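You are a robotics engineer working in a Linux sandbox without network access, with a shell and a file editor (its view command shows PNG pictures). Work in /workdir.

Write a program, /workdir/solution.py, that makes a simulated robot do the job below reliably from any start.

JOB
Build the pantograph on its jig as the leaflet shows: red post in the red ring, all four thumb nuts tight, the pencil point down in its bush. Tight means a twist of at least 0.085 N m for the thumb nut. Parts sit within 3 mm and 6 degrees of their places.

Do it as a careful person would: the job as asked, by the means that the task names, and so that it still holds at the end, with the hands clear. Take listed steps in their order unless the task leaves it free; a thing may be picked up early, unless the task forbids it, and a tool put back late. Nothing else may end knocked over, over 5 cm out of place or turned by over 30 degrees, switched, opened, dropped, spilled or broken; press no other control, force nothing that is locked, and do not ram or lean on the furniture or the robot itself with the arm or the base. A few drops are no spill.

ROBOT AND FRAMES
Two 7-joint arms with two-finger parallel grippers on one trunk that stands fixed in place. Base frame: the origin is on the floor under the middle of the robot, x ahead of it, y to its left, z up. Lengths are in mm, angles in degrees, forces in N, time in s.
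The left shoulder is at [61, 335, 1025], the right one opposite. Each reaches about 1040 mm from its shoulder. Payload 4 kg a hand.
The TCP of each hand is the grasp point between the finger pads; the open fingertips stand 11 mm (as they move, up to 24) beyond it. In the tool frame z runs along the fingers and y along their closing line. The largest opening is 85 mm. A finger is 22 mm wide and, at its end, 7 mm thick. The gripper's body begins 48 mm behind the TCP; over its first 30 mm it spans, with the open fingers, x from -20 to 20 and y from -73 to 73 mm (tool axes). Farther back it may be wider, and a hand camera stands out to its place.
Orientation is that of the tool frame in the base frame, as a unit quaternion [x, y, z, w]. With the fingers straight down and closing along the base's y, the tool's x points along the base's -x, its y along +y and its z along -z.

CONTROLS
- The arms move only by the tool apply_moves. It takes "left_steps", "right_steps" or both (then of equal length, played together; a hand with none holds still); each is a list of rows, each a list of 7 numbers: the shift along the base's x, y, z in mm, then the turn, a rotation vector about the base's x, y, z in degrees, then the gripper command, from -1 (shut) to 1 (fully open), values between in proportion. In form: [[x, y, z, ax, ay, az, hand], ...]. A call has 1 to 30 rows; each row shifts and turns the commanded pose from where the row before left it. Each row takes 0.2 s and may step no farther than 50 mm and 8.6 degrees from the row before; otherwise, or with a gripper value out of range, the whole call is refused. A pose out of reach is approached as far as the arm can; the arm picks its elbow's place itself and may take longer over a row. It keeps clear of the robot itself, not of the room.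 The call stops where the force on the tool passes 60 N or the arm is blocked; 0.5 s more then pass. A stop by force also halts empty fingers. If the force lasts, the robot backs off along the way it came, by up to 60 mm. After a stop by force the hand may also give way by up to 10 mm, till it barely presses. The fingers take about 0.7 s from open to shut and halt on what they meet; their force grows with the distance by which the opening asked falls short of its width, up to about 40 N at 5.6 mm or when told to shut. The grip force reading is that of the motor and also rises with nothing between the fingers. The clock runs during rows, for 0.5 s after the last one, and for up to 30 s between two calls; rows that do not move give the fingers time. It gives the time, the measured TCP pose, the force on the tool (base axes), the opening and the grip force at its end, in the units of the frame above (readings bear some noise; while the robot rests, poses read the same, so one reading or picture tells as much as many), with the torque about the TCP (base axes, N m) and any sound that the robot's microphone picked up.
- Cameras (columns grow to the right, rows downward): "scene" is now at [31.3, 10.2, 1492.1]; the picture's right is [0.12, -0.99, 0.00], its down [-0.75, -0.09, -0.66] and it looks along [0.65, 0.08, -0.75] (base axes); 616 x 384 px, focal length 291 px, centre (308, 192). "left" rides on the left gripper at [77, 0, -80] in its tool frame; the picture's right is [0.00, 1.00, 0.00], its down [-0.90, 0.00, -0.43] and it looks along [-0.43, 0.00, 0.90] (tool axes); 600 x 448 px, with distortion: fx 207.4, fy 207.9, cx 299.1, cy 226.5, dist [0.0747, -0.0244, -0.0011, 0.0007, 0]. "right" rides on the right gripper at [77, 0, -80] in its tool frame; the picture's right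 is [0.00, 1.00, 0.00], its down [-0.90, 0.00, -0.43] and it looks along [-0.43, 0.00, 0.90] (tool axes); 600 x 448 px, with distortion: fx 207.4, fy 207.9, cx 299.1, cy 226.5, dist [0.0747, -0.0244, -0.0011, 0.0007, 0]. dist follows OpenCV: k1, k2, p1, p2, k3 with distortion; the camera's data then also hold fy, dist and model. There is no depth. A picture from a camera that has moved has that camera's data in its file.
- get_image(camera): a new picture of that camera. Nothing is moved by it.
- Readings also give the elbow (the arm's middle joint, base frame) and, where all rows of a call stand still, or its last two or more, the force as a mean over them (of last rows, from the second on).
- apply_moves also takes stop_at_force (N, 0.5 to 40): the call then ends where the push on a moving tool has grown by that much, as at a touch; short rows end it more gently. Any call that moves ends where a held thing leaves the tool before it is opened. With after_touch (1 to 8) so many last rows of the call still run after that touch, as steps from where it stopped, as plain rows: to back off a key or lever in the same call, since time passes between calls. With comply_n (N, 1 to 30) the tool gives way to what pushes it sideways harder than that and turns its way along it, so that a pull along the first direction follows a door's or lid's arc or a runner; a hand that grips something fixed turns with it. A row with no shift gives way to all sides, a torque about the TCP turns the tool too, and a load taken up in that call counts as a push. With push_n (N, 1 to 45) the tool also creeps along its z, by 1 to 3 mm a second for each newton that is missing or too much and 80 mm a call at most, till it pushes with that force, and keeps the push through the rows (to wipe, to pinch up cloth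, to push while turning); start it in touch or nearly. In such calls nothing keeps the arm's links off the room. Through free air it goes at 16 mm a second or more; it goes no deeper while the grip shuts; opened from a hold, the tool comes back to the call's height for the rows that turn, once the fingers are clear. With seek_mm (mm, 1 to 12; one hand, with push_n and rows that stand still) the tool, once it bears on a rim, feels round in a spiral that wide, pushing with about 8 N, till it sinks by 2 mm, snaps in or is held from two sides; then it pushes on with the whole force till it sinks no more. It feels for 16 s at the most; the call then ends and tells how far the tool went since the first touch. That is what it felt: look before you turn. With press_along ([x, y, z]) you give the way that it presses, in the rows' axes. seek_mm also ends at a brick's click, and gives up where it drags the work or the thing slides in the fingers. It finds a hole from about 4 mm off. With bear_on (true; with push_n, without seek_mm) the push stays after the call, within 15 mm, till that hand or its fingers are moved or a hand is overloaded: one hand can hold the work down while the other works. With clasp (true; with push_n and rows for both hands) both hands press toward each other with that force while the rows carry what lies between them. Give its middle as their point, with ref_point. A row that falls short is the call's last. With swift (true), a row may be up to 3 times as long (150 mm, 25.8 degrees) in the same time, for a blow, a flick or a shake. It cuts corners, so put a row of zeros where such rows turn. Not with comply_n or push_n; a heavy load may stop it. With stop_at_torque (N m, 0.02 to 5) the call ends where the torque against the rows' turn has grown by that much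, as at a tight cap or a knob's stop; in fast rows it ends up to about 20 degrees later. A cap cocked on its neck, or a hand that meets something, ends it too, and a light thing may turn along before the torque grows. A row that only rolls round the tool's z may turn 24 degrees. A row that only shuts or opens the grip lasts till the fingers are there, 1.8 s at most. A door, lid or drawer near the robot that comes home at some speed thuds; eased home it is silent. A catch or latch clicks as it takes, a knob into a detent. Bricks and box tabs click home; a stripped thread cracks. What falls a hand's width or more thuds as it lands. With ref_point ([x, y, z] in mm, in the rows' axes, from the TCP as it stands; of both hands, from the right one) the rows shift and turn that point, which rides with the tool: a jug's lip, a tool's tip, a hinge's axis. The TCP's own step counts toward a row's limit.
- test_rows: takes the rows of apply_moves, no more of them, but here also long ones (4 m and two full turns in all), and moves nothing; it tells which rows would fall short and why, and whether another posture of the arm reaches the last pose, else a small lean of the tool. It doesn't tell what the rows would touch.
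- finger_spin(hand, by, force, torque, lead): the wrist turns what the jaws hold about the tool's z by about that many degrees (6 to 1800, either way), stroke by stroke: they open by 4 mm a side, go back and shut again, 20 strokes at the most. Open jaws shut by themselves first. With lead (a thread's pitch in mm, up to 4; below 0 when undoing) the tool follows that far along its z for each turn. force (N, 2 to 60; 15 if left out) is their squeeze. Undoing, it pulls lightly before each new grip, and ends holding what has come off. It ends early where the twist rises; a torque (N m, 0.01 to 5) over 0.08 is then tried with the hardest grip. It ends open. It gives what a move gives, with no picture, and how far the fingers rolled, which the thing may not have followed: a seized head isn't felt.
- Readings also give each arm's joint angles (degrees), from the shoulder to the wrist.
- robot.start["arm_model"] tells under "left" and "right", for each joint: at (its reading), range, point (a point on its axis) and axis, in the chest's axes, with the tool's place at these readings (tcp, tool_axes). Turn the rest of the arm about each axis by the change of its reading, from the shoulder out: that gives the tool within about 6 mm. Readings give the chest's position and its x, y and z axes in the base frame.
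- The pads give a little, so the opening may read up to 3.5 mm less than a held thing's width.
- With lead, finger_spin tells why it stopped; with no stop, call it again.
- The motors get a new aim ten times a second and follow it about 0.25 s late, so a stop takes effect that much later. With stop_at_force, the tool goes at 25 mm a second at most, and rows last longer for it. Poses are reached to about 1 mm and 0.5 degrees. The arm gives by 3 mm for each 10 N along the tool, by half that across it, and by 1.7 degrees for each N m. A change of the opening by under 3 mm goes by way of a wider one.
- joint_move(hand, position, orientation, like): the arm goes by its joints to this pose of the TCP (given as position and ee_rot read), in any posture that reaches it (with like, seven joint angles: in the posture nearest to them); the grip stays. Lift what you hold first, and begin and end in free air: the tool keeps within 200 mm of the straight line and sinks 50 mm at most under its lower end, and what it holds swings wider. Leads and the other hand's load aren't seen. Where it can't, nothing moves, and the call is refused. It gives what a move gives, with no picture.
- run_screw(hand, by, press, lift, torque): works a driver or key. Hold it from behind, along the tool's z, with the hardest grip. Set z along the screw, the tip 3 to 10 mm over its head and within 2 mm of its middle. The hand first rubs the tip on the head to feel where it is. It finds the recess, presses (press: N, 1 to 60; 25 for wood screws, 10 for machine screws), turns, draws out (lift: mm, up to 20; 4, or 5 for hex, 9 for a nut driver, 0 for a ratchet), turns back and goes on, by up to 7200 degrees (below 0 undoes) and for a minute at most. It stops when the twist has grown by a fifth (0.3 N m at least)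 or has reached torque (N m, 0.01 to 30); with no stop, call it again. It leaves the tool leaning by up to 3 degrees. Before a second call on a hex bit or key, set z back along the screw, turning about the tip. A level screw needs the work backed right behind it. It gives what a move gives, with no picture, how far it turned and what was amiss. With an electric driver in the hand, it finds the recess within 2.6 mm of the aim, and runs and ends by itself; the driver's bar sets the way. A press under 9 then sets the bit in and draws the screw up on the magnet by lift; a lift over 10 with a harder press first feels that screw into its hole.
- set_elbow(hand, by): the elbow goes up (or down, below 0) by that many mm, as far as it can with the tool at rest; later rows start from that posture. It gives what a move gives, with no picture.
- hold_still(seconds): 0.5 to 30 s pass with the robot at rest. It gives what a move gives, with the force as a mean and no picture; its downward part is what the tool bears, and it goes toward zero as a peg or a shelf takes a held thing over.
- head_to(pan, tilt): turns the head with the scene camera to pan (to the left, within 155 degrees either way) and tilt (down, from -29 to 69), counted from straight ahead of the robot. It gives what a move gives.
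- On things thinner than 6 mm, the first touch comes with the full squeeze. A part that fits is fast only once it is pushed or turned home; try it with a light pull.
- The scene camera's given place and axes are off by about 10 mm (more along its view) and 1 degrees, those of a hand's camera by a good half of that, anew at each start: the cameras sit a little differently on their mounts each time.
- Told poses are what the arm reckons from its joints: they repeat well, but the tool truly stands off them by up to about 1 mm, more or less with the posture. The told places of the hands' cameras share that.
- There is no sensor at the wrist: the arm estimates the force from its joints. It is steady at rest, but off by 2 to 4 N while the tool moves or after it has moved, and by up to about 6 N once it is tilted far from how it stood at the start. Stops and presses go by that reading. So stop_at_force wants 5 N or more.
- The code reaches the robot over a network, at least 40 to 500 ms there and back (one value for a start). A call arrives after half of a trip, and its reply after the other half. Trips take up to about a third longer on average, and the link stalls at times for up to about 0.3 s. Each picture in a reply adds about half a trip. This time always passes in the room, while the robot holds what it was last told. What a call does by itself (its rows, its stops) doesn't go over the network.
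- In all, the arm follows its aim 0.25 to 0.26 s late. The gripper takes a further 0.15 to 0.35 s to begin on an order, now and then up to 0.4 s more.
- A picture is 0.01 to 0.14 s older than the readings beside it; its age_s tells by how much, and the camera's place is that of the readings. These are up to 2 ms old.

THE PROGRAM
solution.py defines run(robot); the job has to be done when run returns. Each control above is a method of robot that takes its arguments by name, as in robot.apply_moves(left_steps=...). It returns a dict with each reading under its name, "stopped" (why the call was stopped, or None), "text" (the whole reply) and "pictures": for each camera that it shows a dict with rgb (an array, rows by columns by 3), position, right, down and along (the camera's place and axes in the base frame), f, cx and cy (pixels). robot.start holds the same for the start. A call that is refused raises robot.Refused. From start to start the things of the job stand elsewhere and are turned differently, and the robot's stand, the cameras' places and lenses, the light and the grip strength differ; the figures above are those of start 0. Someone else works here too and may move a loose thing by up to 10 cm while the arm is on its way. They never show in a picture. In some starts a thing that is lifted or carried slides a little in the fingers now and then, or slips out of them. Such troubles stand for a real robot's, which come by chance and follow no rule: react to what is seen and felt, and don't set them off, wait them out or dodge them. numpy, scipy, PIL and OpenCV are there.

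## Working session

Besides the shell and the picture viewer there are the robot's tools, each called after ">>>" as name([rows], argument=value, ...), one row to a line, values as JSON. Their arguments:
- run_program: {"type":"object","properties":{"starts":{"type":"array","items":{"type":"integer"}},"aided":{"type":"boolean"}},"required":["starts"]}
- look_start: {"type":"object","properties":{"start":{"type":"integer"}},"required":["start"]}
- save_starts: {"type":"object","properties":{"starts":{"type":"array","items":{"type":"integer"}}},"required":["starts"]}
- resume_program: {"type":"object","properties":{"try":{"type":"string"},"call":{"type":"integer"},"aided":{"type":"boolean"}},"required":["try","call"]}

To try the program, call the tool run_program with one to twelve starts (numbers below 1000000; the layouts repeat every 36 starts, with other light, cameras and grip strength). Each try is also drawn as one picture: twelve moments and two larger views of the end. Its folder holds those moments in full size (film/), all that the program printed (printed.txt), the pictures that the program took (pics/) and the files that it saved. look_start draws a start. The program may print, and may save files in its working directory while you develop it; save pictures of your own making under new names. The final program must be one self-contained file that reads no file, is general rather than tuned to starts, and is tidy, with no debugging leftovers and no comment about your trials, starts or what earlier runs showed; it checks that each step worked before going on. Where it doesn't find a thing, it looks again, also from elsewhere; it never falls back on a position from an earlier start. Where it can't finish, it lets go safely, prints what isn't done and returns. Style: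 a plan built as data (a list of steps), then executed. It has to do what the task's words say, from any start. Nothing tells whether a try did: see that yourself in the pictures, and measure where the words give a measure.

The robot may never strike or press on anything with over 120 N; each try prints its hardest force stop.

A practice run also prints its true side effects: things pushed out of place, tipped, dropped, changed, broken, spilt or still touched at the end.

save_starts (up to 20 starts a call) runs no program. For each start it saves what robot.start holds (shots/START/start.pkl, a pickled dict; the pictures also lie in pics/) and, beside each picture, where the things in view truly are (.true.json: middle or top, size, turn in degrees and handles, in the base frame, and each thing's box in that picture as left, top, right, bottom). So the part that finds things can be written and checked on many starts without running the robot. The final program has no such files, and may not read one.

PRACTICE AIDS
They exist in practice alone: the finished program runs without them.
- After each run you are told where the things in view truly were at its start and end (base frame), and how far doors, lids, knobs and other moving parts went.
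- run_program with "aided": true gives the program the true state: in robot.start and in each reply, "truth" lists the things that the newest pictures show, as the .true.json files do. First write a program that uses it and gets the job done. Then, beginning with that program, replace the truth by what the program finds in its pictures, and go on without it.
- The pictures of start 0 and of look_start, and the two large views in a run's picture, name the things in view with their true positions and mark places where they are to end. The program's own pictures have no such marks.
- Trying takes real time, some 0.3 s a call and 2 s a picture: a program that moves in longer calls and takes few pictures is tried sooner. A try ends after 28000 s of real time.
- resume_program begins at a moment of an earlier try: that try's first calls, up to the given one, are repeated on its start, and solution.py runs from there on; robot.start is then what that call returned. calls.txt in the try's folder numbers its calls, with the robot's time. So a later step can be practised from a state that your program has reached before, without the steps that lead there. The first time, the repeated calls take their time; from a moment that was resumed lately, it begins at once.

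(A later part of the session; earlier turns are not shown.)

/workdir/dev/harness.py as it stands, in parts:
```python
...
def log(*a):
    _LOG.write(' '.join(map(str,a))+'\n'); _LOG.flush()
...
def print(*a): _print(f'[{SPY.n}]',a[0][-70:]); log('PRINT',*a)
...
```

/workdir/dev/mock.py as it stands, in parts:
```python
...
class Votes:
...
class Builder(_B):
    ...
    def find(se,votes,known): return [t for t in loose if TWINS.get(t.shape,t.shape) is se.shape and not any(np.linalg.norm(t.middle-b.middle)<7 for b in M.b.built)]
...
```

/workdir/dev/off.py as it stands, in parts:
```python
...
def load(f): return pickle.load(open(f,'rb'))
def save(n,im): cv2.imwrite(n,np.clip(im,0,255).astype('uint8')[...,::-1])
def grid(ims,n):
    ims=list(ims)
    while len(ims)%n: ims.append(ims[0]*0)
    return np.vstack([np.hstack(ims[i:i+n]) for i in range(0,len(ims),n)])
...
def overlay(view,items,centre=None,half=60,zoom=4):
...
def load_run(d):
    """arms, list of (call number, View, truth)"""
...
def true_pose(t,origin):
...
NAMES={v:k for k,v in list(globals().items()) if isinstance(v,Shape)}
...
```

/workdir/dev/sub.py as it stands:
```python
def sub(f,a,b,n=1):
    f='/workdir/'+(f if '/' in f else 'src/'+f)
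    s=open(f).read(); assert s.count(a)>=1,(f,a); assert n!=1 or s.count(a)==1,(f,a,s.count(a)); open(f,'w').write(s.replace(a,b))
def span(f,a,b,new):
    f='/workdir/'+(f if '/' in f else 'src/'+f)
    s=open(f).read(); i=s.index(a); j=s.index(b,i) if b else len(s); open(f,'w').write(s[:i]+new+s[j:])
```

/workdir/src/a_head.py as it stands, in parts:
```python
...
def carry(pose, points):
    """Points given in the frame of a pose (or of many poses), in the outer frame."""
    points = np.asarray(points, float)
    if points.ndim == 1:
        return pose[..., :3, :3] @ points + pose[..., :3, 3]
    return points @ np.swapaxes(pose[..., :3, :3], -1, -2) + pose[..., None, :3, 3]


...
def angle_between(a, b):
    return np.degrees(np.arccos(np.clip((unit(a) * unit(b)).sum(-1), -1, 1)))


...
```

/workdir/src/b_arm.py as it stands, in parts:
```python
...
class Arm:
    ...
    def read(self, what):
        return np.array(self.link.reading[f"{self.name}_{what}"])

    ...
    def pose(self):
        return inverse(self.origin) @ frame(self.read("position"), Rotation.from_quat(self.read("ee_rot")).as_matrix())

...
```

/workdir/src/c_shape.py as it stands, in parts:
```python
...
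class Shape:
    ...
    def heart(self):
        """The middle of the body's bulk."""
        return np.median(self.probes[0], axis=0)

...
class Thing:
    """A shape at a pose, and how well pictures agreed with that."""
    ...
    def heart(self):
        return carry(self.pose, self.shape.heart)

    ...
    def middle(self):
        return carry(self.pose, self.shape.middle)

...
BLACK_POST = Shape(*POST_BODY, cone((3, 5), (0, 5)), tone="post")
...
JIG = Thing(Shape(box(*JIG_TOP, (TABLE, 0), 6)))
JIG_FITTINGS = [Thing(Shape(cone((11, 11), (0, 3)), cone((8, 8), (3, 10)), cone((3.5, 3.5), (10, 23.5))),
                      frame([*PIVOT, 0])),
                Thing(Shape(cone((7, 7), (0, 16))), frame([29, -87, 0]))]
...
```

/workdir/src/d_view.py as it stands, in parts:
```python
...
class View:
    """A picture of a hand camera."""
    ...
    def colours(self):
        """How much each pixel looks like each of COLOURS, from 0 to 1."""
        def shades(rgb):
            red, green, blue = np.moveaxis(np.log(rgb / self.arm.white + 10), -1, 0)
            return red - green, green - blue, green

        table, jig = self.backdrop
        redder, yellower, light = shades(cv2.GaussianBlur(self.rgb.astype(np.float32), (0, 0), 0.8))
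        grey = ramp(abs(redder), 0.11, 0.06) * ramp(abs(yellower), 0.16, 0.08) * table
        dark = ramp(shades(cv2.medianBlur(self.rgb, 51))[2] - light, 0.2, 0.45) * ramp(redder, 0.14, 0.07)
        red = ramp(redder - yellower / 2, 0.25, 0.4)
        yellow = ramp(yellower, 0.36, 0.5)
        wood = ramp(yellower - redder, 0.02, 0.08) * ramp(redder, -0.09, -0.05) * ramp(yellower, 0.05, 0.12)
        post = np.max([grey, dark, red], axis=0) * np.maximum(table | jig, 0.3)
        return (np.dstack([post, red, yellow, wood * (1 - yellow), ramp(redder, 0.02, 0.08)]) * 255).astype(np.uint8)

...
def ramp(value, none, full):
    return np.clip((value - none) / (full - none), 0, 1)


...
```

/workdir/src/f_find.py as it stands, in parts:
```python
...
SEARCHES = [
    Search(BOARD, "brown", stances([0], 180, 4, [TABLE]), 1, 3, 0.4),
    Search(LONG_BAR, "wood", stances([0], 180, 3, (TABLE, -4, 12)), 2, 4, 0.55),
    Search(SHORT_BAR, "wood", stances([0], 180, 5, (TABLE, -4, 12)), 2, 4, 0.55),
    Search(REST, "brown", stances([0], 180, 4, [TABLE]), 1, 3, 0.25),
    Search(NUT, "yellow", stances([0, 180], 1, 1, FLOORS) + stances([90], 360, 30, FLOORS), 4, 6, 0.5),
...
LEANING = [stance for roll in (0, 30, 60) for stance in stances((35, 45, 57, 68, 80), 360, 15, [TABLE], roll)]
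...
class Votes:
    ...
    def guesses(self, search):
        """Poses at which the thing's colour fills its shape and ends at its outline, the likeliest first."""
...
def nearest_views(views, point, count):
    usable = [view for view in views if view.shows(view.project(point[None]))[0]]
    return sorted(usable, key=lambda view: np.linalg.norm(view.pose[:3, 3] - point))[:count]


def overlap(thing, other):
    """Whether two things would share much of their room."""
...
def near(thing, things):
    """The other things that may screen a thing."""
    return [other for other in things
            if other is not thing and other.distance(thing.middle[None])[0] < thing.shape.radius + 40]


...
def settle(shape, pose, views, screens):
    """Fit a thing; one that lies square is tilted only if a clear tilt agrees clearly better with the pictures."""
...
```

View /workdir/m.png

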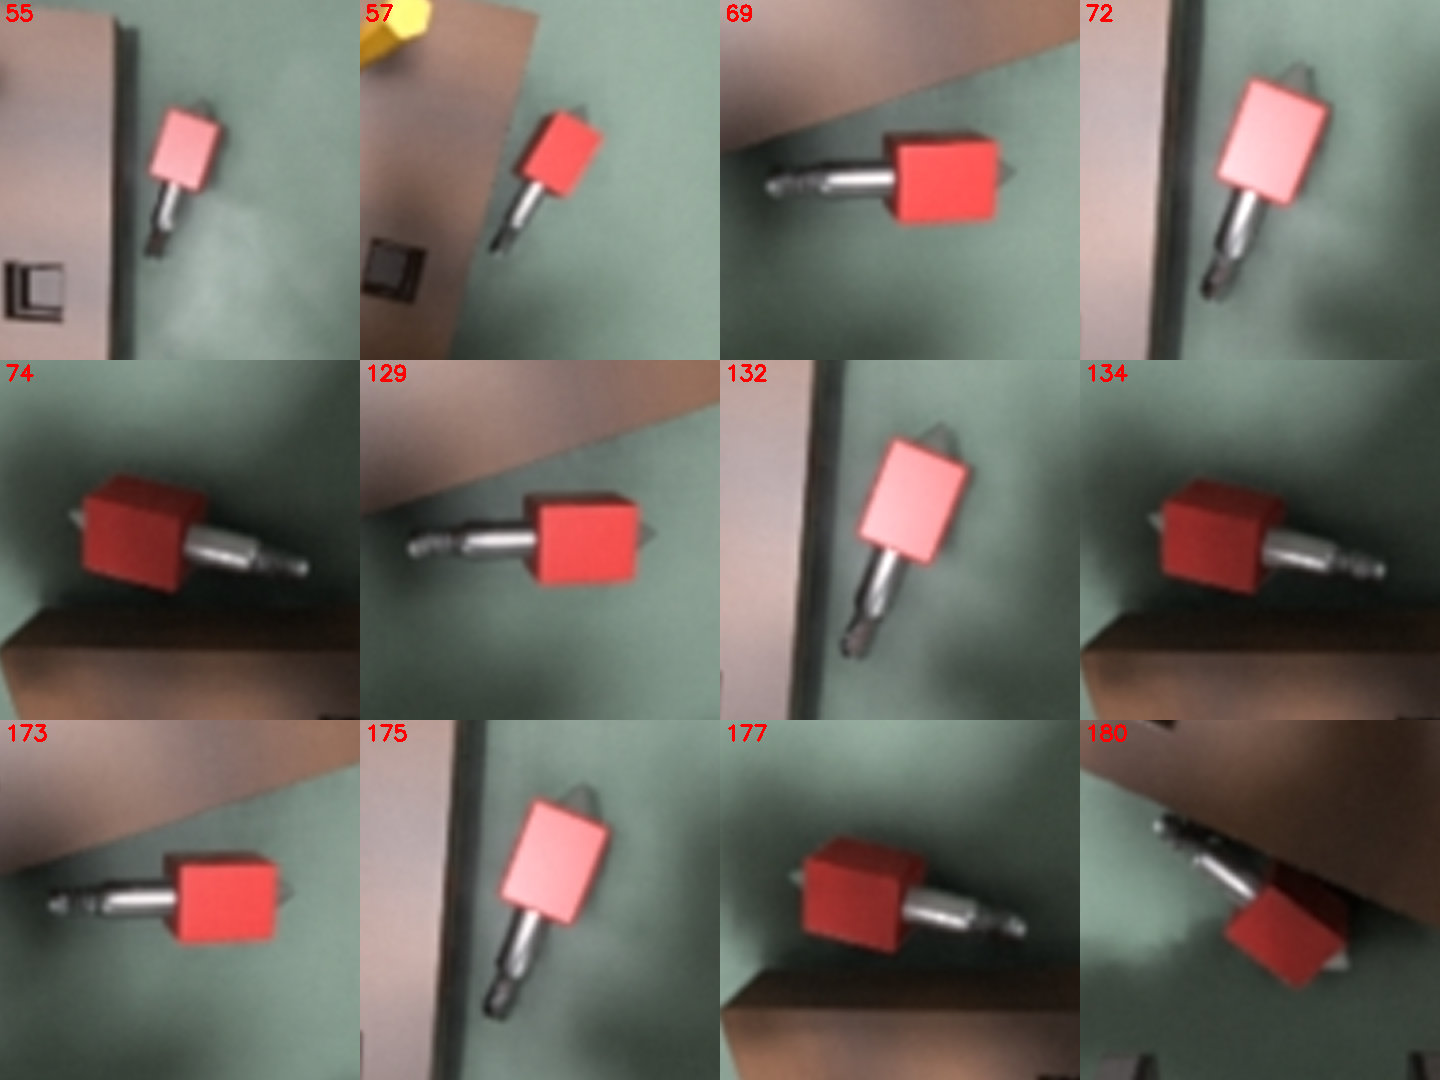

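```bash
cd /workdir && cat > dev/w2.py <<'E'
exec(open('dev/off.py').read())
d=sys.argv[1]; A,V=load_run(d); ns=eval(sys.argv[2]); word=sys.argv[3]; c=np.array(eval(sys.argv[4]))
r=load(d+'/rec.pkl'); sv=next(o for n,k,o in r['notes'] if k=='survey' and n>=max(ns))
known=[JIG,*JIG_FITTINGS]+[Thing(globals()[s],p) for s,p,_ in sv['things'] if 'POST' not in s]
close=[v for v in V if v.n in ns]
v=close[0]
S,P=min([true_pose(t,v.arm.origin) for t in v.truth if word in t['name']],key=lambda sp:np.linalg.norm(sp[1][:3,3]-c))
T=Thing(BLACK_POST,P); print('truth',T.middle)
close+=nearest_views([v for v in V if v.n<min(ns) and v.n>45],T.middle,1)
for SS in (BLACK_POST,S):
  f=settle(SS,P,close,near(T,known)); print('true start',f.score,f.count,carry(f.pose,S.middle),angle_between(f.pose[:3,2],Z))
votes=Votes(close,c[:2]-45,c[:2]+45)
search=SEARCHES[-1]._replace(most=1,stances=SEARCHES[-1].stances+LEANING)
G=votes.guesses(search); print(len(G))
for i,g in enumerate(G):
    e=np.linalg.norm(g.middle-T.middle); a=angle_between(g.pose[:3,2],P[:3,2])
    if i<8 or (e<6 and a<15): print(i,g.middle.round(1),g.heart.round(1),'err %.1f %.0f'%(e,a),'tilt %.0f'%angle_between(g.pose[:3,2],Z),[NAMES.get(o.shape) for o in known if overlap(g,o)])
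for t in find(search,votes,known): print(NAMES[t.shape],t.score,t.middle,angle_between(t.pose[:3,2],Z))
ims=[overlay(v,[(S,f.pose)],T.middle,half=45,zoom=4) for v in close]
def col(v):
    w=View(v.arm,dict(v.picture,rgb=np.dstack([v.colours[...,0]]*3))); w.mount=v.mount; return overlay(w,[],T.middle,half=45,zoom=4)
save('m.png',grid(ims+[col(v) for v in close],len(close)))
E
python3 dev/w2.py runs/019_start48 "(69,72,74)" red "(177.4,-268.1,-13.9)"
```

```text
truth [ 178.28 -267.46  -10.8 ]
true start 0.5649429910640865 250.0 [ 177.42 -266.78  -11.54] 89.99993494934147
true start 0.5810567940668505 259.0 [ 177.75 -266.85  -11.2 ] 90.00035219114271
3090
0 [ 172.4 -267.    -5.5] [ 166.6 -261.2   -6.8] err 7.9 149 tilt 80 []
1 [ 171.  -268.2  -11. ] [ 165.7 -261.8  -11. ] err 7.4 146 tilt 90 []
2 [ 153.7 -256.6   -5.5] [ 161.7 -258.8   -6.9] err 27.4 10 tilt 80 []
3 [ 153.8 -256.6   -2.5] [ 161.3 -258.7   -5.6] err 28.0 22 tilt 68 []
4 [ 161.  -265.6   -5.5] [ 166.8 -259.8   -6.8] err 18.2 61 tilt 80 []
5 [ 153.6 -257.2   -5.5] [ 161.5 -259.4   -6.8] err 27.3 10 tilt 80 []
6 [ 157.2 -256.8    1.3] [ 162.9 -258.5   -4.6] err 26.5 45 tilt 45 []
7 [ 156.1 -257.4   -5.2] [ 164.2 -259.    -6.5] err 25.0 12 tilt 80 []
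681 [ 176.4 -271.5  -11. ] [ 184.6 -273.   -11. ] err 4.4 6 tilt 90 []
774 [ 178.9 -270.9   -8. ] [ 186.8 -273.2   -9.5] err 4.5 10 tilt 80 []
826 [ 179.8 -267.   -11. ] [ 187.  -271.3  -11. ] err 1.6 14 tilt 90 []
RED_POST 0.3222348634950623 [ 185.36 -268.8    -0.05] 5.147557100805995
```

View /workdir/m.png

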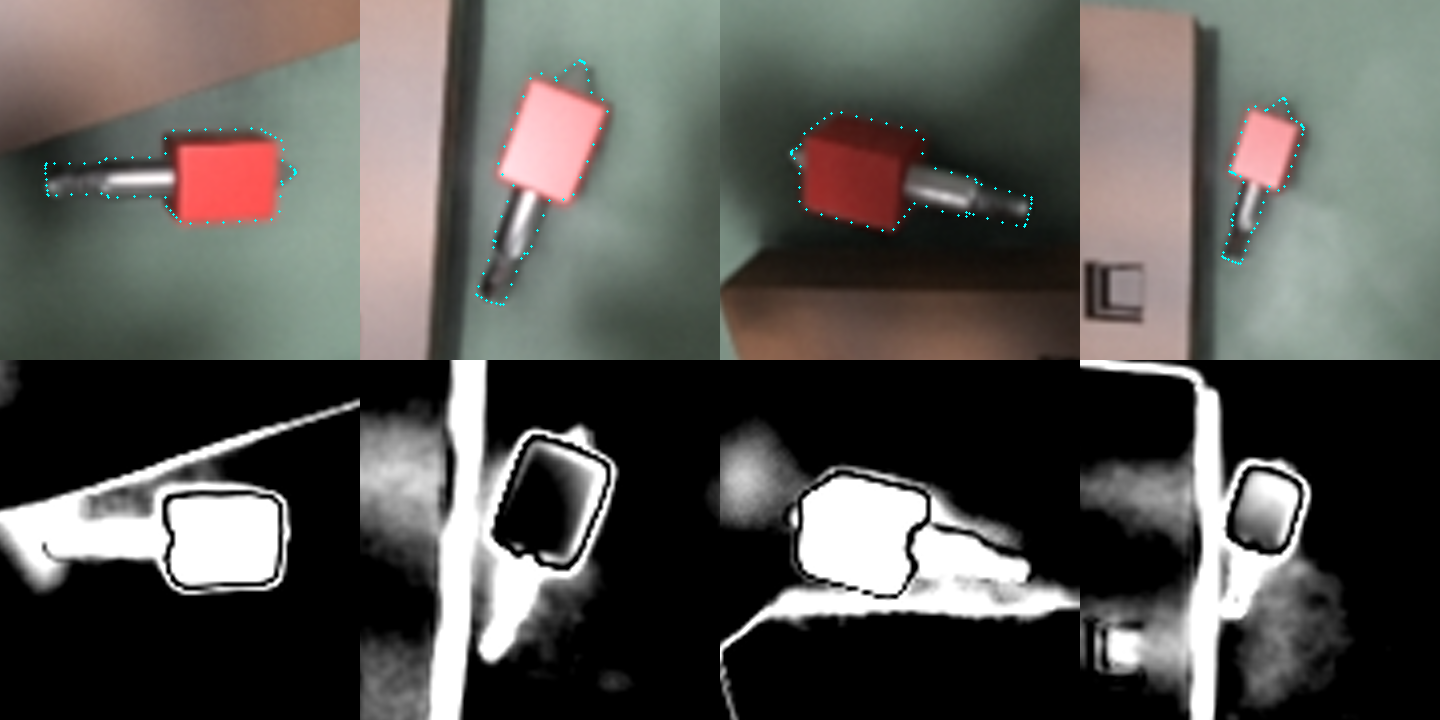

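```bash
cd /workdir && python3 dev/w2.py runs/019_start51 "(76,80,82)" "black post" "(-32,-132.8,4.3)"
```

```text
truth [ -30.45 -133.22    5.21]
true start 0.40985925679964147 157.0 [ -31.97 -132.66    4.02] 0.00034030136640870394
true start 0.40985925679964147 157.0 [ -31.97 -132.66    4.02] 0.00034030136640870394
1622
0 [ -34.8 -128.2    1.3] [ -31.9 -133.4   -4.6] err 7.7 45 tilt 45 []
1 [ -34.2 -127.4   -0.3] [ -32.5 -134.2   -4.8] err 8.9 57 tilt 57 []
2 [ -34.4 -128.8    2.3] [ -32.1 -133.1   -4.5] err 6.6 35 tilt 35 []
3 [ -36.2 -131.2    2.3] [ -32.1 -133.7   -4.4] err 6.8 35 tilt 35 []
4 [ -33.9 -128.7    2.3] [ -32.7 -133.4   -4.4] err 6.4 35 tilt 35 []
5 [ -29.6 -139.3    2.3] [ -31.9 -135.    -4.5] err 6.8 35 tilt 35 []
6 [ -31.4 -139.8    2.4] [ -32.5 -135.2   -4.5] err 7.3 35 tilt 35 []
7 [ -33.3 -130.8    2.3] [ -32.2 -135.5   -4.5] err 4.7 35 tilt 35 []
83 [ -32.1 -134.     4.8] [ -32.2 -134.    -3.6] err 1.9 0 tilt 0 []
326 [ -32.8 -131.7    4.8] [ -32.8 -131.8   -3.6] err 2.8 0 tilt 0 []
362 [ -31.4 -134.1    4.8] [ -31.6 -134.1   -3.6] err 1.4 0 tilt 0 []
BLACK_POST 0.34434750584325907 [ -29.92 -127.48   -6.36] 33.36749324113212
BLACK_POST 0.3108492054523814 [ -30.9  -132.26   15.06] 7.904577686031383
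```

View /workdir/m.png

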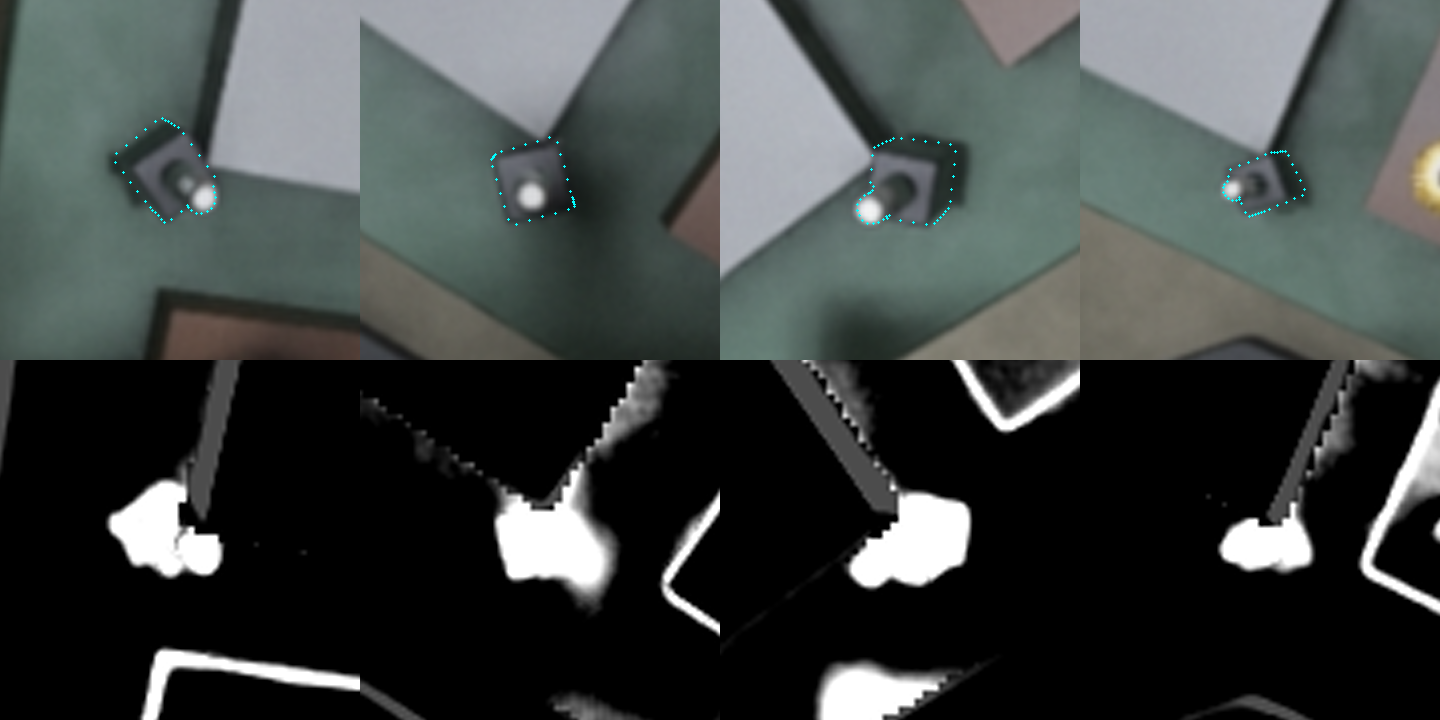

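```bash
cd /workdir && cat > dev/w3.py <<'E'
exec(open('dev/off.py').read())
import re
def closers(d):
    L=open(d+'/log.txt').read().split('\n'); out=[]
    for i,l in enumerate(L):
        if l.startswith('CLOSER'):
            c=np.array([float(x) for x in re.search(r'\[(.*)\]',l).group(1).split()]); ns=[]
            for m in L[i+1:]:
                if not m.startswith('  #'): break
                if ' pic ' in m: ns.append(int(m.split()[0][1:]))
            out.append((l,c,ns))
    return out
for d in sys.argv[1:]:
    C=closers(d)
    if not C: continue
    A,V=load_run(d); r=load(d+'/rec.pkl')
    for l,c,ns in C:
        if not ns: continue
        sv=next((o for n,k,o in r['notes'] if k=='survey' and n>=max(ns)),None)
        if sv is None: continue
        n0=max(n for n,k,o in r['notes'] if k=='survey0' and n<min(ns))
        known=[JIG,*JIG_FITTINGS]+[Thing(globals()[s],p) for s,p,_ in sv['things'] if 'POST' not in s]+[Thing(globals()[s],p) for s,p in sv['built']]
        close=[v for v in V if v.n in ns]; far=[v for v in V if n0<v.n<min(ns)][:10]
        v=close[0]
        cand=[true_pose(t,v.arm.origin)+(t,) for v in close for t in v.truth if 'post' in t['name']]
        T=None
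        if cand:
            S,P,t=min(cand,key=lambda sp:np.linalg.norm(carry(sp[1],sp[0].middle)-c)); T=Thing(S,P)
            if np.linalg.norm(T.middle-c)>20: T=None
        print(d[5:],l[7:],'TRUE %s tilt %d'%(T.middle.round(),t['tilt']) if T else 'FALSE')
        s0=SEARCHES[-1]
        def show(name,F):
            for f in F[:1]: print('    ',name,NAMES[f.shape],'%.2f'%f.score,'tilt %.0f'%angle_between(f.pose[:3,2],Z),'err %.1f %.0f'%(np.linalg.norm(f.middle-T.middle),angle_between(f.pose[:3,2],T.pose[:3,2])) if T else f.middle.round())
        first=find(s0._replace(most=1),Votes(far,c[:2]-45,c[:2]+45),known); first=[f for f in first if np.linalg.norm(f.middle-c)<20]; show('far',first)
        close+=nearest_views(far,c,4-len(close)); votes=Votes(close,c[:2]-45,c[:2]+45)
        if first: show('own',[Thing(BLACK_POST,*settle(BLACK_POST,first[0].pose,close,near(first[0],known))[:2])])
        show('std',find(s0._replace(most=1),votes,known)); show('lean',find(s0._replace(most=1,stances=LEANING),votes,known))
E
python3 - <<'E'
exec(open('/workdir/dev/sub.py').read())
sub('d_view.py',"        red = ramp(redder - yellower / 2, 0.25, 0.4)\n","        red = ramp(redder - yellower / 2 + 0.15 * ramp(self.rgb[..., 0], 225.0, 250.0), 0.25, 0.4)  # glare pales it\n")
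E
(timeout 570 python3 dev/w3.py runs/019_* > /tmp/a.txt 2>&1 &) ; timeout 570 python3 dev/w3.py runs/017_* > /tmp/b.txt 2>&1; sleep 1; cat /tmp/a.txt /tmp/b.txt
```

```text
017_start39 BLACK_POST 0.49 [  77.9 -146.6   -1. ] tilt 52 TRUE [  77. -149.   -1.] tilt 48
     far BLACK_POST 0.48 tilt 43 err 3.2 7
     own BLACK_POST 0.50 tilt 43 err 4.5 7
     std BLACK_POST 0.51 tilt 49 err 4.1 4
     lean BLACK_POST 0.54 tilt 50 err 4.3 5
017_start39 BLACK_POST 0.39 [ 305.2 -186.1   -5.8] tilt 80 FALSE
     far BLACK_POST 0.49 tilt 69 [ 317. -187.   -8.]
     own BLACK_POST 0.20 tilt 69 [ 318. -188.   -9.]
     lean BLACK_POST 0.32 tilt 39 [ 305. -184.  -11.]
017_start39 BLACK_POST 0.44 [119.  337.5   5.4] tilt 0 FALSE
     far BLACK_POST 0.44 tilt 0 [119. 337.   5.]
     own BLACK_POST 0.29 tilt 0 [118. 337.   2.]
     std BLACK_POST 0.38 tilt 77 [109. 330.  -2.]
     lean BLACK_POST 0.42 tilt 62 [147. 292.  -7.]
017_start39 BLACK_POST 0.34 [  77.8 -151.8   -3.8] tilt 90 TRUE [  77. -149.   -1.] tilt 48
     far BLACK_POST 0.50 tilt 46 err 3.1 6
     own BLACK_POST 0.50 tilt 41 err 3.8 9
     std BLACK_POST 0.49 tilt 47 err 3.7 5
     lean BLACK_POST 0.51 tilt 40 err 1.8 10
017_start39 BLACK_POST 0.42 [  78.5 -149.1   -4.3] tilt 52 TRUE [  77. -149.   -1.] tilt 48
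     far BLACK_POST 0.47 tilt 54 err 3.8 7
     own BLACK_POST 0.45 tilt 57 err 4.9 10
     std BLACK_POST 0.45 tilt 55 err 5.0 8
     lean BLACK_POST 0.49 tilt 46 err 4.5 5
017_start39 BLACK_POST 0.40 [  78.2 -147.9   -4.3] tilt 52 TRUE [  77. -149.   -1.] tilt 48
     far BLACK_POST 0.41 tilt 54 err 4.8 7
     own BLACK_POST 0.55 tilt 49 err 4.2 4
     std BLACK_POST 0.57 tilt 48 err 4.1 4
     lean BLACK_POST 0.56 tilt 48 err 4.2 4
017_start44 BLACK_POST 0.44 [ 212.2 -303.1    2.4] tilt 0 TRUE [ 212. -302.    5.] tilt 0
     far BLACK_POST 0.43 tilt 0 err 1.6 0
     own BLACK_POST 0.57 tilt 0 err 3.6 0
     std BLACK_POST 0.56 tilt 0 err 4.0 0
     lean BLACK_POST 0.45 tilt 21 err 8.5 21
017_start59 RED_POST 0.41 [ 210.7 -319.2  -11.2] tilt 90 TRUE [ 210. -335.  -11.] tilt 90
     far RED_POST 0.42 tilt 83 err 16.8 152
     own BLACK_POST 0.38 tilt 81 err 19.0 136
     std RED_POST 0.53 tilt 90 err 2.1 2
     lean RED_POST 0.55 tilt 93 err 1.9 4
```

```bash
sleep 45; cat /tmp/a.txt; pgrep -f w3.py
```

```text
6397
6400
```

```bash
cd /workdir; cat /tmp/a.txt; for s in 39 42 51; do echo == $s; grep -B6 TWIST runs/019_start$s/log.txt | sed -E 's/\[[^]]*\]//g' | cut -c1-110; done
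```

```text
== 39
  #272 apply r t592.6 T1097  sw -0.0 -0.1 tw -3.9 F  Tz -0.07 w 28.4 0.1 j7 119.5
  #273 apply r t593.8 T1101  sw 0.0 -0.0 tw -4.0 F  Tz -0.08 w 20.8 24.4 j7 119.5
  #274 apply r t594.9 T1108  sw 0.0 -0.0 tw -11.8 F  Tz -0.09 w 20.8 25.0 j7 112.0
  #275 hold_ r t595.9 T1113  sw 0.0 -0.0 tw -11.8 F  Tz -0.09 w 20.8 24.7 j7 112.0
  #276 apply r t597.1 T1116  sw 0.0 -0.0 tw -12.3 F  Tz 0.01 w 28.1 0.0 j7 111.5
  #277 hold_ r t598.1 T1117  sw 0.0 -0.0 tw -12.3 F  Tz 0.01 w 28.1 0.1 j7 111.5
TWIST 0.1
  #278 apply r t599.3 T1120  sw -0.1 -0.2 tw -12.3 F  Tz -0.04 w 20.8 24.3 j7 111.5
  #279 apply r t600.4 T1123  sw -0.2 -0.1 tw -20.0 F  Tz -0.11 w 20.8 24.2 j7 104.2
  #280 hold_ r t601.5 T1126  sw -0.2 -0.1 tw -20.0 F  Tz -0.09 w 20.8 24.6 j7 104.2
  #281 apply r t603.1 T1128  sw -0.2 -0.1 tw -20.0 F  Tz -0.02 w 28.1 0.1 j7 104.2
  #282 hold_ r t604.2 T1129  sw -0.2 -0.1 tw -20.0 F  Tz -0.01 w 28.1 0.1 j7 104.2
TWIST 0.08
  #283 apply r t605.5 T1131  sw -0.2 -0.1 tw -20.0 F  Tz -0.02 w 20.8 24.8 j7 104.2
  #284 apply r t606.6 T1133  sw -0.3 -0.1 tw -27.9 F  Tz -0.09 w 20.5 24.6 j7 96.7
  #285 hold_ r t607.7 T1136  sw -0.2 0.1 tw -27.9 F  Tz -0.08 w 20.5 24.5 j7 96.7
  #286 apply r t608.8 T1138  sw -0.2 0.1 tw -28.2 F  Tz -0.02 w 27.7 0.1 j7 96.5
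  #287 hold_ r t609.9 T1139  sw -0.2 0.1 tw -28.2 F  Tz -0.00 w 27.7 0.0 j7 96.5
TWIST 0.08
  #288 apply r t611.0 T1141  sw -0.2 0.1 tw -28.2 F  Tz -0.02 w 20.5 25.1 j7 96.5
  #289 apply r t612.2 T1145  sw -0.1 0.0 tw -35.9 F  Tz -0.16 w 20.5 25.2 j7 89.3
  #290 hold_ r t613.2 T1149  sw -0.1 0.0 tw -35.7 F  Tz -0.15 w 20.5 25.0 j7 89.3
  #291 apply r t614.4 T1153  sw -0.1 0.0 tw -36.3 F  Tz -0.03 w 28.7 0.1 j7 88.8
  #292 hold_ r t615.4 T1153  sw -0.1 0.0 tw -36.3 F  Tz -0.03 w 28.7 0.1 j7 88.8
TWIST 0.12
== 42
  #330 apply l t773.4 T1378  sw 0.0 -0.0 tw -75.8 F  Tz -0.07 w 27.5 0.1 j7 -118.4
  #331 apply l t774.6 T1380  sw 0.0 -0.0 tw -75.9 F  Tz -0.11 w 20.5 31.6 j7 -118.4
  #332 apply l t775.8 T1384  sw 0.0 -0.0 tw -83.8 F  Tz -0.16 w 20.5 32.2 j7 -110.8
  #333 hold_ l t776.8 T1388  sw 0.0 -0.0 tw -83.8 F  Tz -0.13 w 20.5 31.1 j7 -110.8
  #334 apply l t778.0 T1391  sw 0.0 -0.0 tw -83.8 F  Tz -0.07 w 28.4 0.0 j7 -110.8
  #335 hold_ l t779.1 T1392  sw 0.0 -0.0 tw -83.8 F  Tz -0.03 w 28.4 0.0 j7 -110.8
TWIST 0.1
  #336 apply l t780.5 T1395  sw 0.0 -0.0 tw -83.8 F  Tz -0.06 w 20.5 31.1 j7 -110.8
  #337 apply l t781.7 T1400  sw 0.0 -0.0 tw -91.6 F  Tz -0.21 w 20.5 31.5 j7 -103.3
  #338 hold_ l t782.8 T1404  sw 0.0 -0.0 tw -91.6 F  Tz -0.22 w 20.5 31.8 j7 -103.4
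  #339 apply l t784.0 T1407  sw 0.0 -0.0 tw -92.1 F  Tz -0.12 w 28.4 0.0 j7 -102.9
  #340 hold_ l t785.1 T1408  sw 0.0 -0.0 tw -92.1 F  Tz -0.15 w 28.4 0.1 j7 -102.9
TWIST 0.08
  #341 apply l t786.7 T1410  sw 0.0 -0.0 tw -92.1 F  Tz -0.16 w 20.8 31.9 j7 -102.9
  #342 apply l t787.9 T1414  sw 0.0 0.2 tw -99.7 F  Tz -0.15 w 20.8 32.0 j7 -95.7
  #343 hold_ l t789.0 T1417  sw 0.0 0.2 tw -99.7 F  Tz -0.12 w 20.8 31.8 j7 -95.7
  #344 apply l t790.6 T1421  sw 0.1 0.1 tw -100.1 F  Tz -0.02 w 27.5 0.0 j7 -95.3
  #345 hold_ l t791.7 T1422  sw 0.1 0.1 tw -100.1 F  Tz 0.00 w 27.5 0.1 j7 -95.3
TWIST 0.12
== 51
  #352 apply l t834.4 T1389  sw -0.1 -0.1 tw -63.8 F  Tz 0.03 w 27.6 0.0 j7 -104.6
  #353 apply l t835.8 T1391  sw -0.1 -0.1 tw -63.8 F  Tz 0.03 w 20.8 43.2 j7 -104.6
  #354 apply l t837.2 T1394  sw -0.2 -0.0 tw -71.8 F  Tz 0.05 w 20.8 43.1 j7 -97.6
  #355 hold_ l t838.5 T1397  sw -0.2 -0.0 tw -71.8 F  Tz 0.06 w 20.8 42.7 j7 -97.6
  #356 apply l t840.0 T1399  sw -0.2 -0.0 tw -71.8 F  Tz 0.14 w 27.6 0.2 j7 -97.6
  #357 hold_ l t841.3 T1400  sw -0.2 -0.0 tw -71.8 F  Tz 0.13 w 27.6 0.1 j7 -97.6
TWIST 0.08
  #358 apply l t842.9 T1402  sw -0.2 -0.0 tw -71.8 F  Tz 0.13 w 20.8 43.0 j7 -97.6
  #359 apply l t844.3 T1406  sw -0.1 -0.1 tw -79.6 F  Tz -0.00 w 20.4 42.6 j7 -90.7
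  #360 hold_ l t845.5 T1411  sw -0.1 -0.1 tw -79.6 F  Tz -0.00 w 20.4 42.9 j7 -90.7
  #361 apply l t846.9 T1414  sw -0.1 -0.1 tw -79.6 F  Tz 0.11 w 28.4 0.1 j7 -90.7
  #362 hold_ l t848.2 T1415  sw -0.1 -0.1 tw -79.6 F  Tz 0.09 w 28.4 0.1 j7 -90.7
TWIST 0.1
  #363 apply l t849.8 T1418  sw -0.1 -0.1 tw -79.6 F  Tz 0.08 w 20.4 42.2 j7 -90.7
  #364 apply l t851.1 T1422  sw -0.1 -0.1 tw -87.6 F  Tz -0.01 w 20.4 43.0 j7 -83.8
  #365 hold_ l t852.4 T1426  sw -0.1 -0.1 tw -87.6 F  Tz -0.01 w 20.4 42.8 j7 -83.9
  #366 apply l t853.7 T1429  sw -0.2 -0.0 tw -88.1 F  Tz 0.13 w 28.4 0.0 j7 -83.4
  #367 hold_ l t855.0 T1430  sw -0.2 -0.0 tw -88.1 F  Tz 0.14 w 28.4 0.0 j7 -83.4
TWIST 0.15
```

```bash
cd /workdir; cat /tmp/a.txt; pgrep -f w3.py; ls runs/018_start40 | head; cat dev/exp4.py; cut -c1-220 runs/018_start40/printed.txt | head -80
```

```text
6397
6400
calls.txt
film
film.png
log.txt
printed.txt
solution.py
def run(robot):
    link=Link(robot); L=Arm(link,'left'); R=Arm(link,'right')
    park(R)
    jig=find_jig(L); L.move_origin(jig); R.move_origin(jig)
    for arm,st in ((L,[(-20,100),(90,200),(90,330)]),(R,[(-20,-40),(10,-190),(30,-330),(160,-290),(150,-190)])):
        calibrate(arm); log('CAL',arm.name,arm.origin[:3,3],heading(arm.origin[:3,0]),arm.camera_error[:3,3],turn_of(arm.camera_error[:3,:3]))
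        for x,y in st:
            arm.move(viewpoint(arm,np.array([x,y,TABLE]),250),rest=2); arm.look()
        if arm is L:
            park(L); R.move_origin(inverse(R.origin)@L.origin)
    SPY.extra={a.name:(a.origin,a.camera_error) for a in (L,R)}
    print('real',time.time()-T0)
```

```bash
cd /workdir; tail -30 runs/018_start40/solution.py; grep -vE "^  #" runs/018_start40/log.txt | cut -c1-200 | head -70; ps aux | grep w3 | head -3; free -m
```

```text
        out.write(f"{tag} t{L['time_s']} tw {tw(L):.1f} Tz {L['left_torque'][2]} w {L['left_gripper_width']} {L['left_gripper_force']} z {L['left_position']} {extra}\n"); out.flush(); return L
    def mv(tag,rows,**k): return show(tag,robot.apply_moves(left_steps=rows,**k))
    def rows(n,deg,g): return [[0,0,0,0,0,-deg,g]]*n
    def hold(s=0.6): return show('  hold',robot.hold_still(seconds=s))
    t0=tw(robot.start)
    def back():
        mv('  open',rows(1,0,OPEN)); L=hold()
        d=(tw(L)-t0+180)%360-180; n=int(abs(d)//8)+1
        mv('  back',rows(n,d/n,OPEN))
    mv('LIGHT',rows(1,0,LIGHT)); mv('  turn',rows(8,4,LIGHT)); hold(); back()
    for lim in (0.1,0.15,0.2,0.3):
        mv(f'STOP {lim}',rows(1,0,-1)); mv('  turn',rows(16,2,-1),stop_at_torque=lim); hold(); back()
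    for lim in (0.1,0.1,0.15,0.15):
        mv(f'FREE {lim}',rows(16,2,OPEN),stop_at_torque=lim); back()
    mv('STEPS',rows(1,0,-1))
    for i in range(10): mv('  3',rows(1,3,-1))
    hold(); hold(); hold(3); back()
    mv('FAST',rows(1,0,-1)); mv('  turn',rows(4,8,-1)); hold(); back()
    mv('SLOW',rows(1,0,-1)); mv('  turn',rows(20,0.4,-1)); hold(); back()
    mv('SHORT',rows(1,0,-1)); mv('  turn',rows(1,1,-1)); mv('  turn',rows(1,1,-1)); mv('  turn',rows(1,0.5,-1)); hold(); back()
    for lim in (0.13,0.2,0.3):
        show(f'SPIN {lim}',robot.finger_spin(hand='left',by=60,lead=1,torque=lim))
    L=mv('UP',[[0,0,9,0,0,0,OPEN]]*8)
    for by in (300,300,-40,300):
        out.write(f"{L['left_elbow']} {L['left_joint angles']} {L['left_position']} {L['left_ee_rot']}\n")
        L=show(f'ELBOW {by}',robot.set_elbow(hand='left',by=by))
    out.write(f"{L['left_elbow']} {L['left_joint angles']} {L['left_position']} {L['left_ee_rot']}\n")
    L=mv('UP',[[0,0,9,0,0,0,OPEN]]*2)
    out.write(f"{L['left_elbow']} {L['left_joint angles']} {L['left_position']} {L['left_ee_rot']}\n")
    out.close()
LIGHT t562.4 tw -88.1 Tz 0.02 w 20.7 3.7 z [528.6, 71.6, 803.3] ["left joints allow a turn about the tool's z of: [340.0, -100.0]"]
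  turn t565.4 tw -120.0 Tz 0.22 w 20.7 3.5 z [528.1, 71.0, 803.6] ["left joints allow a turn about the tool's z of: [310.0, -130.0]"]
  hold t566.7 tw -120.0 Tz 0.26 w 20.7 3.9 z [528.0, 70.8, 803.6] []
  open t568.0 tw -120.0 Tz 0.19 w 28.3 0.0 z [528.0, 70.8, 803.6] ["left joints allow a turn about the tool's z of: [310.0, -130.0]"]
  hold t569.2 tw -120.0 Tz 0.19 w 28.3 0.1 z [528.0, 70.8, 803.7] []
  back t570.7 tw -88.1 Tz 0.29 w 28.3 0.0 z [528.1, 70.7, 803.4] ["left joints allow a turn about the tool's z of: [340.0, -100.0]"]
STOP 0.1 t572.0 tw -88.2 Tz 0.26 w 20.7 34.8 z [528.1, 70.9, 803.7] ["left joints allow a turn about the tool's z of: [340.0, -100.0]"]
  turn t575.5 tw -104.8 Tz 0.44 w 20.7 34.6 z [528.3, 70.7, 803.7] ["left joints allow a turn about the tool's z of: [320.0, -120.0]", 'stopped in row 10 (left hand): the torque grew by the amount ask
  hold t576.8 tw -104.8 Tz 0.4 w 20.7 34.6 z [528.3, 70.7, 803.7] []
  open t578.1 tw -105.1 Tz 0.13 w 27.7 0.1 z [528.2, 70.7, 803.7] ["left joints allow a turn about the tool's z of: [320.0, -120.0]"]
  hold t579.4 tw -105.1 Tz 0.1 w 27.7 0.2 z [528.2, 70.7, 803.7] []
  back t580.6 tw -87.7 Tz 0.18 w 27.7 0.1 z [528.1, 70.2, 803.8] ["left joints allow a turn about the tool's z of: [340.0, -100.0]"]
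STOP 0.15 t581.9 tw -87.7 Tz 0.12 w 20.7 35.0 z [528.1, 70.3, 804.0] ["left joints allow a turn about the tool's z of: [340.0, -100.0]"]
  turn t584.1 tw -96.2 Tz 0.31 w 20.4 34.9 z [528.3, 70.7, 804.0] ["left joints allow a turn about the tool's z of: [330.0, -110.0]", 'stopped in row 6 (left hand): the torque grew by the amount asked
  hold t585.4 tw -96.2 Tz 0.3 w 20.4 35.0 z [528.3, 70.7, 804.0] []
  open t586.7 tw -96.2 Tz 0.16 w 28.3 0.1 z [528.3, 70.7, 803.9] ["left joints allow a turn about the tool's z of: [330.0, -110.0]"]
  hold t588.0 tw -96.2 Tz 0.17 w 28.3 0.0 z [528.3, 70.7, 804.0] []
  back t589.1 tw -88.3 Tz 0.2 w 28.3 0.0 z [528.2, 70.5, 804.1] ["left joints allow a turn about the tool's z of: [340.0, -100.0]"]
STOP 0.2 t590.6 tw -88.4 Tz 0.2 w 20.7 34.8 z [528.2, 70.6, 804.1] ["left joints allow a turn about the tool's z of: [340.0, -100.0]"]
  turn t593.0 tw -95.5 Tz 0.32 w 20.4 34.7 z [528.2, 70.9, 804.2] ["left joints allow a turn about the tool's z of: [330.0, -110.0]", 'stopped in row 5 (left hand): the torque grew by the amount asked
  hold t594.3 tw -95.5 Tz 0.35 w 20.4 35.0 z [528.2, 70.8, 804.2] []
  open t595.6 tw -95.5 Tz 0.25 w 28.3 0.1 z [528.2, 70.9, 804.1] ["left joints allow a turn about the tool's z of: [330.0, -110.0]"]
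  hold t597.0 tw -95.5 Tz 0.24 w 28.3 0.0 z [528.2, 70.9, 804.2] []
  back t597.8 tw -88.2 Tz 0.16 w 28.3 0.0 z [528.0, 70.9, 804.4] ["left joints allow a turn about the tool's z of: [340.0, -100.0]"]
STOP 0.3 t599.3 tw -88.2 Tz 0.16 w 20.7 34.2 z [527.9, 70.8, 804.3] ["left joints allow a turn about the tool's z of: [340.0, -100.0]"]
  turn t601.5 tw -96.6 Tz 0.38 w 20.4 34.9 z [528.3, 70.9, 804.2] ["left joints allow a turn about the tool's z of: [330.0, -110.0]", 'stopped in row 6 (left hand): the torque grew by the amount asked
  hold t602.9 tw -96.9 Tz 0.45 w 20.4 35.0 z [528.3, 71.0, 804.2] []
  open t604.3 tw -97.2 Tz 0.28 w 28.3 0.0 z [528.3, 71.0, 804.3] ["left joints allow a turn about the tool's z of: [330.0, -110.0]"]
  hold t605.7 tw -97.2 Tz 0.27 w 28.3 0.0 z [528.3, 71.0, 804.2] []
  back t606.9 tw -88.1 Tz 0.23 w 28.3 0.0 z [528.5, 71.1, 803.9] ["left joints allow a turn about the tool's z of: [340.0, -100.0]"]
FREE 0.1 t611.2 tw -119.8 Tz 0.2 w 28.3 0.1 z [528.1, 70.8, 804.2] ["left joints allow a turn about the tool's z of: [310.0, -130.0]"]
  open t612.2 tw -119.7 Tz 0.2 w 28.3 0.0 z [528.1, 70.8, 804.2] ["left joints allow a turn about the tool's z of: [310.0, -130.0]"]
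  hold t613.5 tw -119.7 Tz 0.24 w 28.3 0.2 z [528.1, 70.8, 804.2] []
  back t615.0 tw -88.4 Tz 0.15 w 28.3 0.0 z [527.7, 71.2, 804.4] ["left joints allow a turn about the tool's z of: [340.0, -100.0]"]
FREE 0.1 t617.9 tw -101.4 Tz 0.21 w 28.3 0.2 z [528.4, 70.4, 804.3] ["left joints allow a turn about the tool's z of: [320.0, -110.0]", 'stopped in row 8 (left hand): the torque grew by the amount ask
  open t618.9 tw -101.4 Tz 0.2 w 28.3 0.0 z [528.3, 70.6, 804.1] ["left joints allow a turn about the tool's z of: [320.0, -110.0]"]
  hold t620.2 tw -101.4 Tz 0.19 w 28.3 0.0 z [528.3, 70.6, 804.1] []
  back t621.3 tw -88.1 Tz 0.17 w 28.3 0.1 z [528.3, 70.4, 804.5] ["left joints allow a turn about the tool's z of: [340.0, -100.0]"]
FREE 0.15 t625.8 tw -120.3 Tz 0.15 w 28.3 0.0 z [528.2, 70.6, 804.5] ["left joints allow a turn about the tool's z of: [310.0, -130.0]"]
  open t626.7 tw -120.3 Tz 0.19 w 28.3 0.2 z [528.1, 70.8, 804.2] ["left joints allow a turn about the tool's z of: [310.0, -130.0]"]
  hold t627.9 tw -120.3 Tz 0.17 w 28.3 0.1 z [528.1, 70.7, 804.3] []
  back t629.8 tw -87.7 Tz 0.22 w 28.3 0.0 z [528.4, 70.9, 804.0] ["left joints allow a turn about the tool's z of: [340.0, -100.0]"]
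FREE 0.15 t634.1 tw -120.1 Tz 0.18 w 28.3 0.0 z [528.1, 71.1, 804.1] ["left joints allow a turn about the tool's z of: [310.0, -130.0]"]
  open t635.0 tw -120.0 Tz 0.18 w 28.3 0.1 z [528.0, 71.2, 804.1] ["left joints allow a turn about the tool's z of: [310.0, -130.0]"]
  hold t636.3 tw -120.0 Tz 0.13 w 28.3 0.0 z [528.0, 71.2, 804.1] []
  back t637.8 tw -87.7 Tz 0.17 w 28.3 0.1 z [528.1, 71.1, 803.9] ["left joints allow a turn about the tool's z of: [340.0, -100.0]"]
STEPS t639.1 tw -87.9 Tz 0.17 w 20.7 34.5 z [528.3, 70.6, 804.1] ["left joints allow a turn about the tool's z of: [340.0, -100.0]"]
  3 t640.0 tw -90.8 Tz 0.3 w 20.7 34.7 z [528.4, 70.6, 804.1] ["left joints allow a turn about the tool's z of: [340.0, -100.0]"]
  3 t640.9 tw -93.5 Tz 0.42 w 20.4 34.7 z [528.3, 70.6, 804.1] ["left joints allow a turn about the tool's z of: [330.0, -110.0]"]
  3 t641.8 tw -96.8 Tz 0.39 w 20.4 35.2 z [528.2, 70.6, 804.1] ["left joints allow a turn about the tool's z of: [330.0, -110.0]"]
  3 t642.6 tw -99.5 Tz 0.43 w 20.4 34.5 z [528.2, 70.7, 804.1] ["left joints allow a turn about the tool's z of: [330.0, -110.0]"]
  3 t643.6 tw -102.5 Tz 0.52 w 20.4 34.7 z [528.3, 70.7, 804.1] ["left joints allow a turn about the tool's z of: [320.0, -120.0]"]
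  3 t644.5 tw -105.4 Tz 0.55 w 20.7 34.6 z [528.3, 70.7, 804.2] ["left joints allow a turn about the tool's z of: [320.0, -120.0]"]
  3 t645.4 tw -108.5 Tz 0.55 w 20.7 34.7 z [528.4, 70.9, 804.2] ["left joints allow a turn about the tool's z of: [320.0, -120.0]"]
  3 t646.4 tw -111.3 Tz 0.55 w 20.7 34.3 z [528.4, 71.1, 804.2] ["left joints allow a turn about the tool's z of: [310.0, -120.0]"]
  3 t647.3 tw -114.5 Tz 0.42 w 20.7 35.2 z [528.4, 71.0, 804.2] ["left joints allow a turn about the tool's z of: [310.0, -130.0]"]
  3 t648.2 tw -117.5 Tz 0.44 w 20.7 35.1 z [528.6, 71.1, 804.1] ["left joints allow a turn about the tool's z of: [310.0, -130.0]"]
  hold t649.5 tw -117.5 Tz 0.41 w 20.7 34.8 z [528.5, 71.1, 804.1] []
  hold t650.8 tw -117.6 Tz 0.38 w 20.7 34.9 z [528.5, 71.0, 804.1] []
  hold t654.5 tw -117.6 Tz 0.41 w 20.7 34.0 z [528.5, 71.0, 804.1] []
  open t655.8 tw -118.2 Tz 0.28 w 27.7 0.0 z [528.5, 71.0, 804.1] ["left joints allow a turn about the tool's z of: [310.0, -130.0]"]
  hold t657.1 tw -118.2 Tz 0.26 w 27.7 0.1 z [528.5, 71.0, 804.0] []
  back t658.6 tw -87.7 Tz 0.11 w 27.7 0.1 z [527.9, 70.7, 804.2] ["left joints allow a turn about the tool's z of: [340.0, -100.0]"]
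FAST t660.1 tw -87.7 Tz 0.12 w 20.7 34.7 z [527.9, 70.8, 804.1] ["left joints allow a turn about the tool's z of: [340.0, -100.0]"]
  turn t662.3 tw -119.6 Tz 0.35 w 20.7 34.9 z [528.5, 70.6, 803.9] ["left joints allow a turn about the tool's z of: [310.0, -130.0]"]
  hold t663.6 tw -119.6 Tz 0.35 w 20.7 35.2 z [528.6, 71.1, 804.0] []
  open t664.9 tw -119.8 Tz 0.25 w 27.7 0.1 z [528.8, 71.5, 804.1] ["left joints allow a turn about the tool's z of: [310.0, -130.0]"]
  hold t666.2 tw -119.8 Tz 0.26 w 27.7 0.1 z [528.7, 71.5, 804.1] []
  back t667.8 tw -87.9 Tz 0.29 w 27.7 0.1 z [528.4, 71.7, 804.0] ["left joints allow a turn about the tool's z of: [340.0, -100.0]"]
SLOW t669.0 tw -88.1 Tz 0.31 w 20.7 34.8 z [528.7, 71.8, 804.3] ["left joints allow a turn about the tool's z of: [340.0, -100.0]"]
agent     6397  0.0  0.0   7696  3112 ?        S    03:50   0:00 timeout 570 python3 dev/w3.py runs/019_start39 runs/019_start40 runs/019_start42 runs/019_start45 runs/019_start48 runs/019_start51
agent     6493  0.0  0.0   4320  2692 ?        S    03:54   0:00 grep w3
               total        used        free      shared  buff/cache   available
Mem:            3984         748        2896          13         572        3235
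Swap:              0           0           0
```

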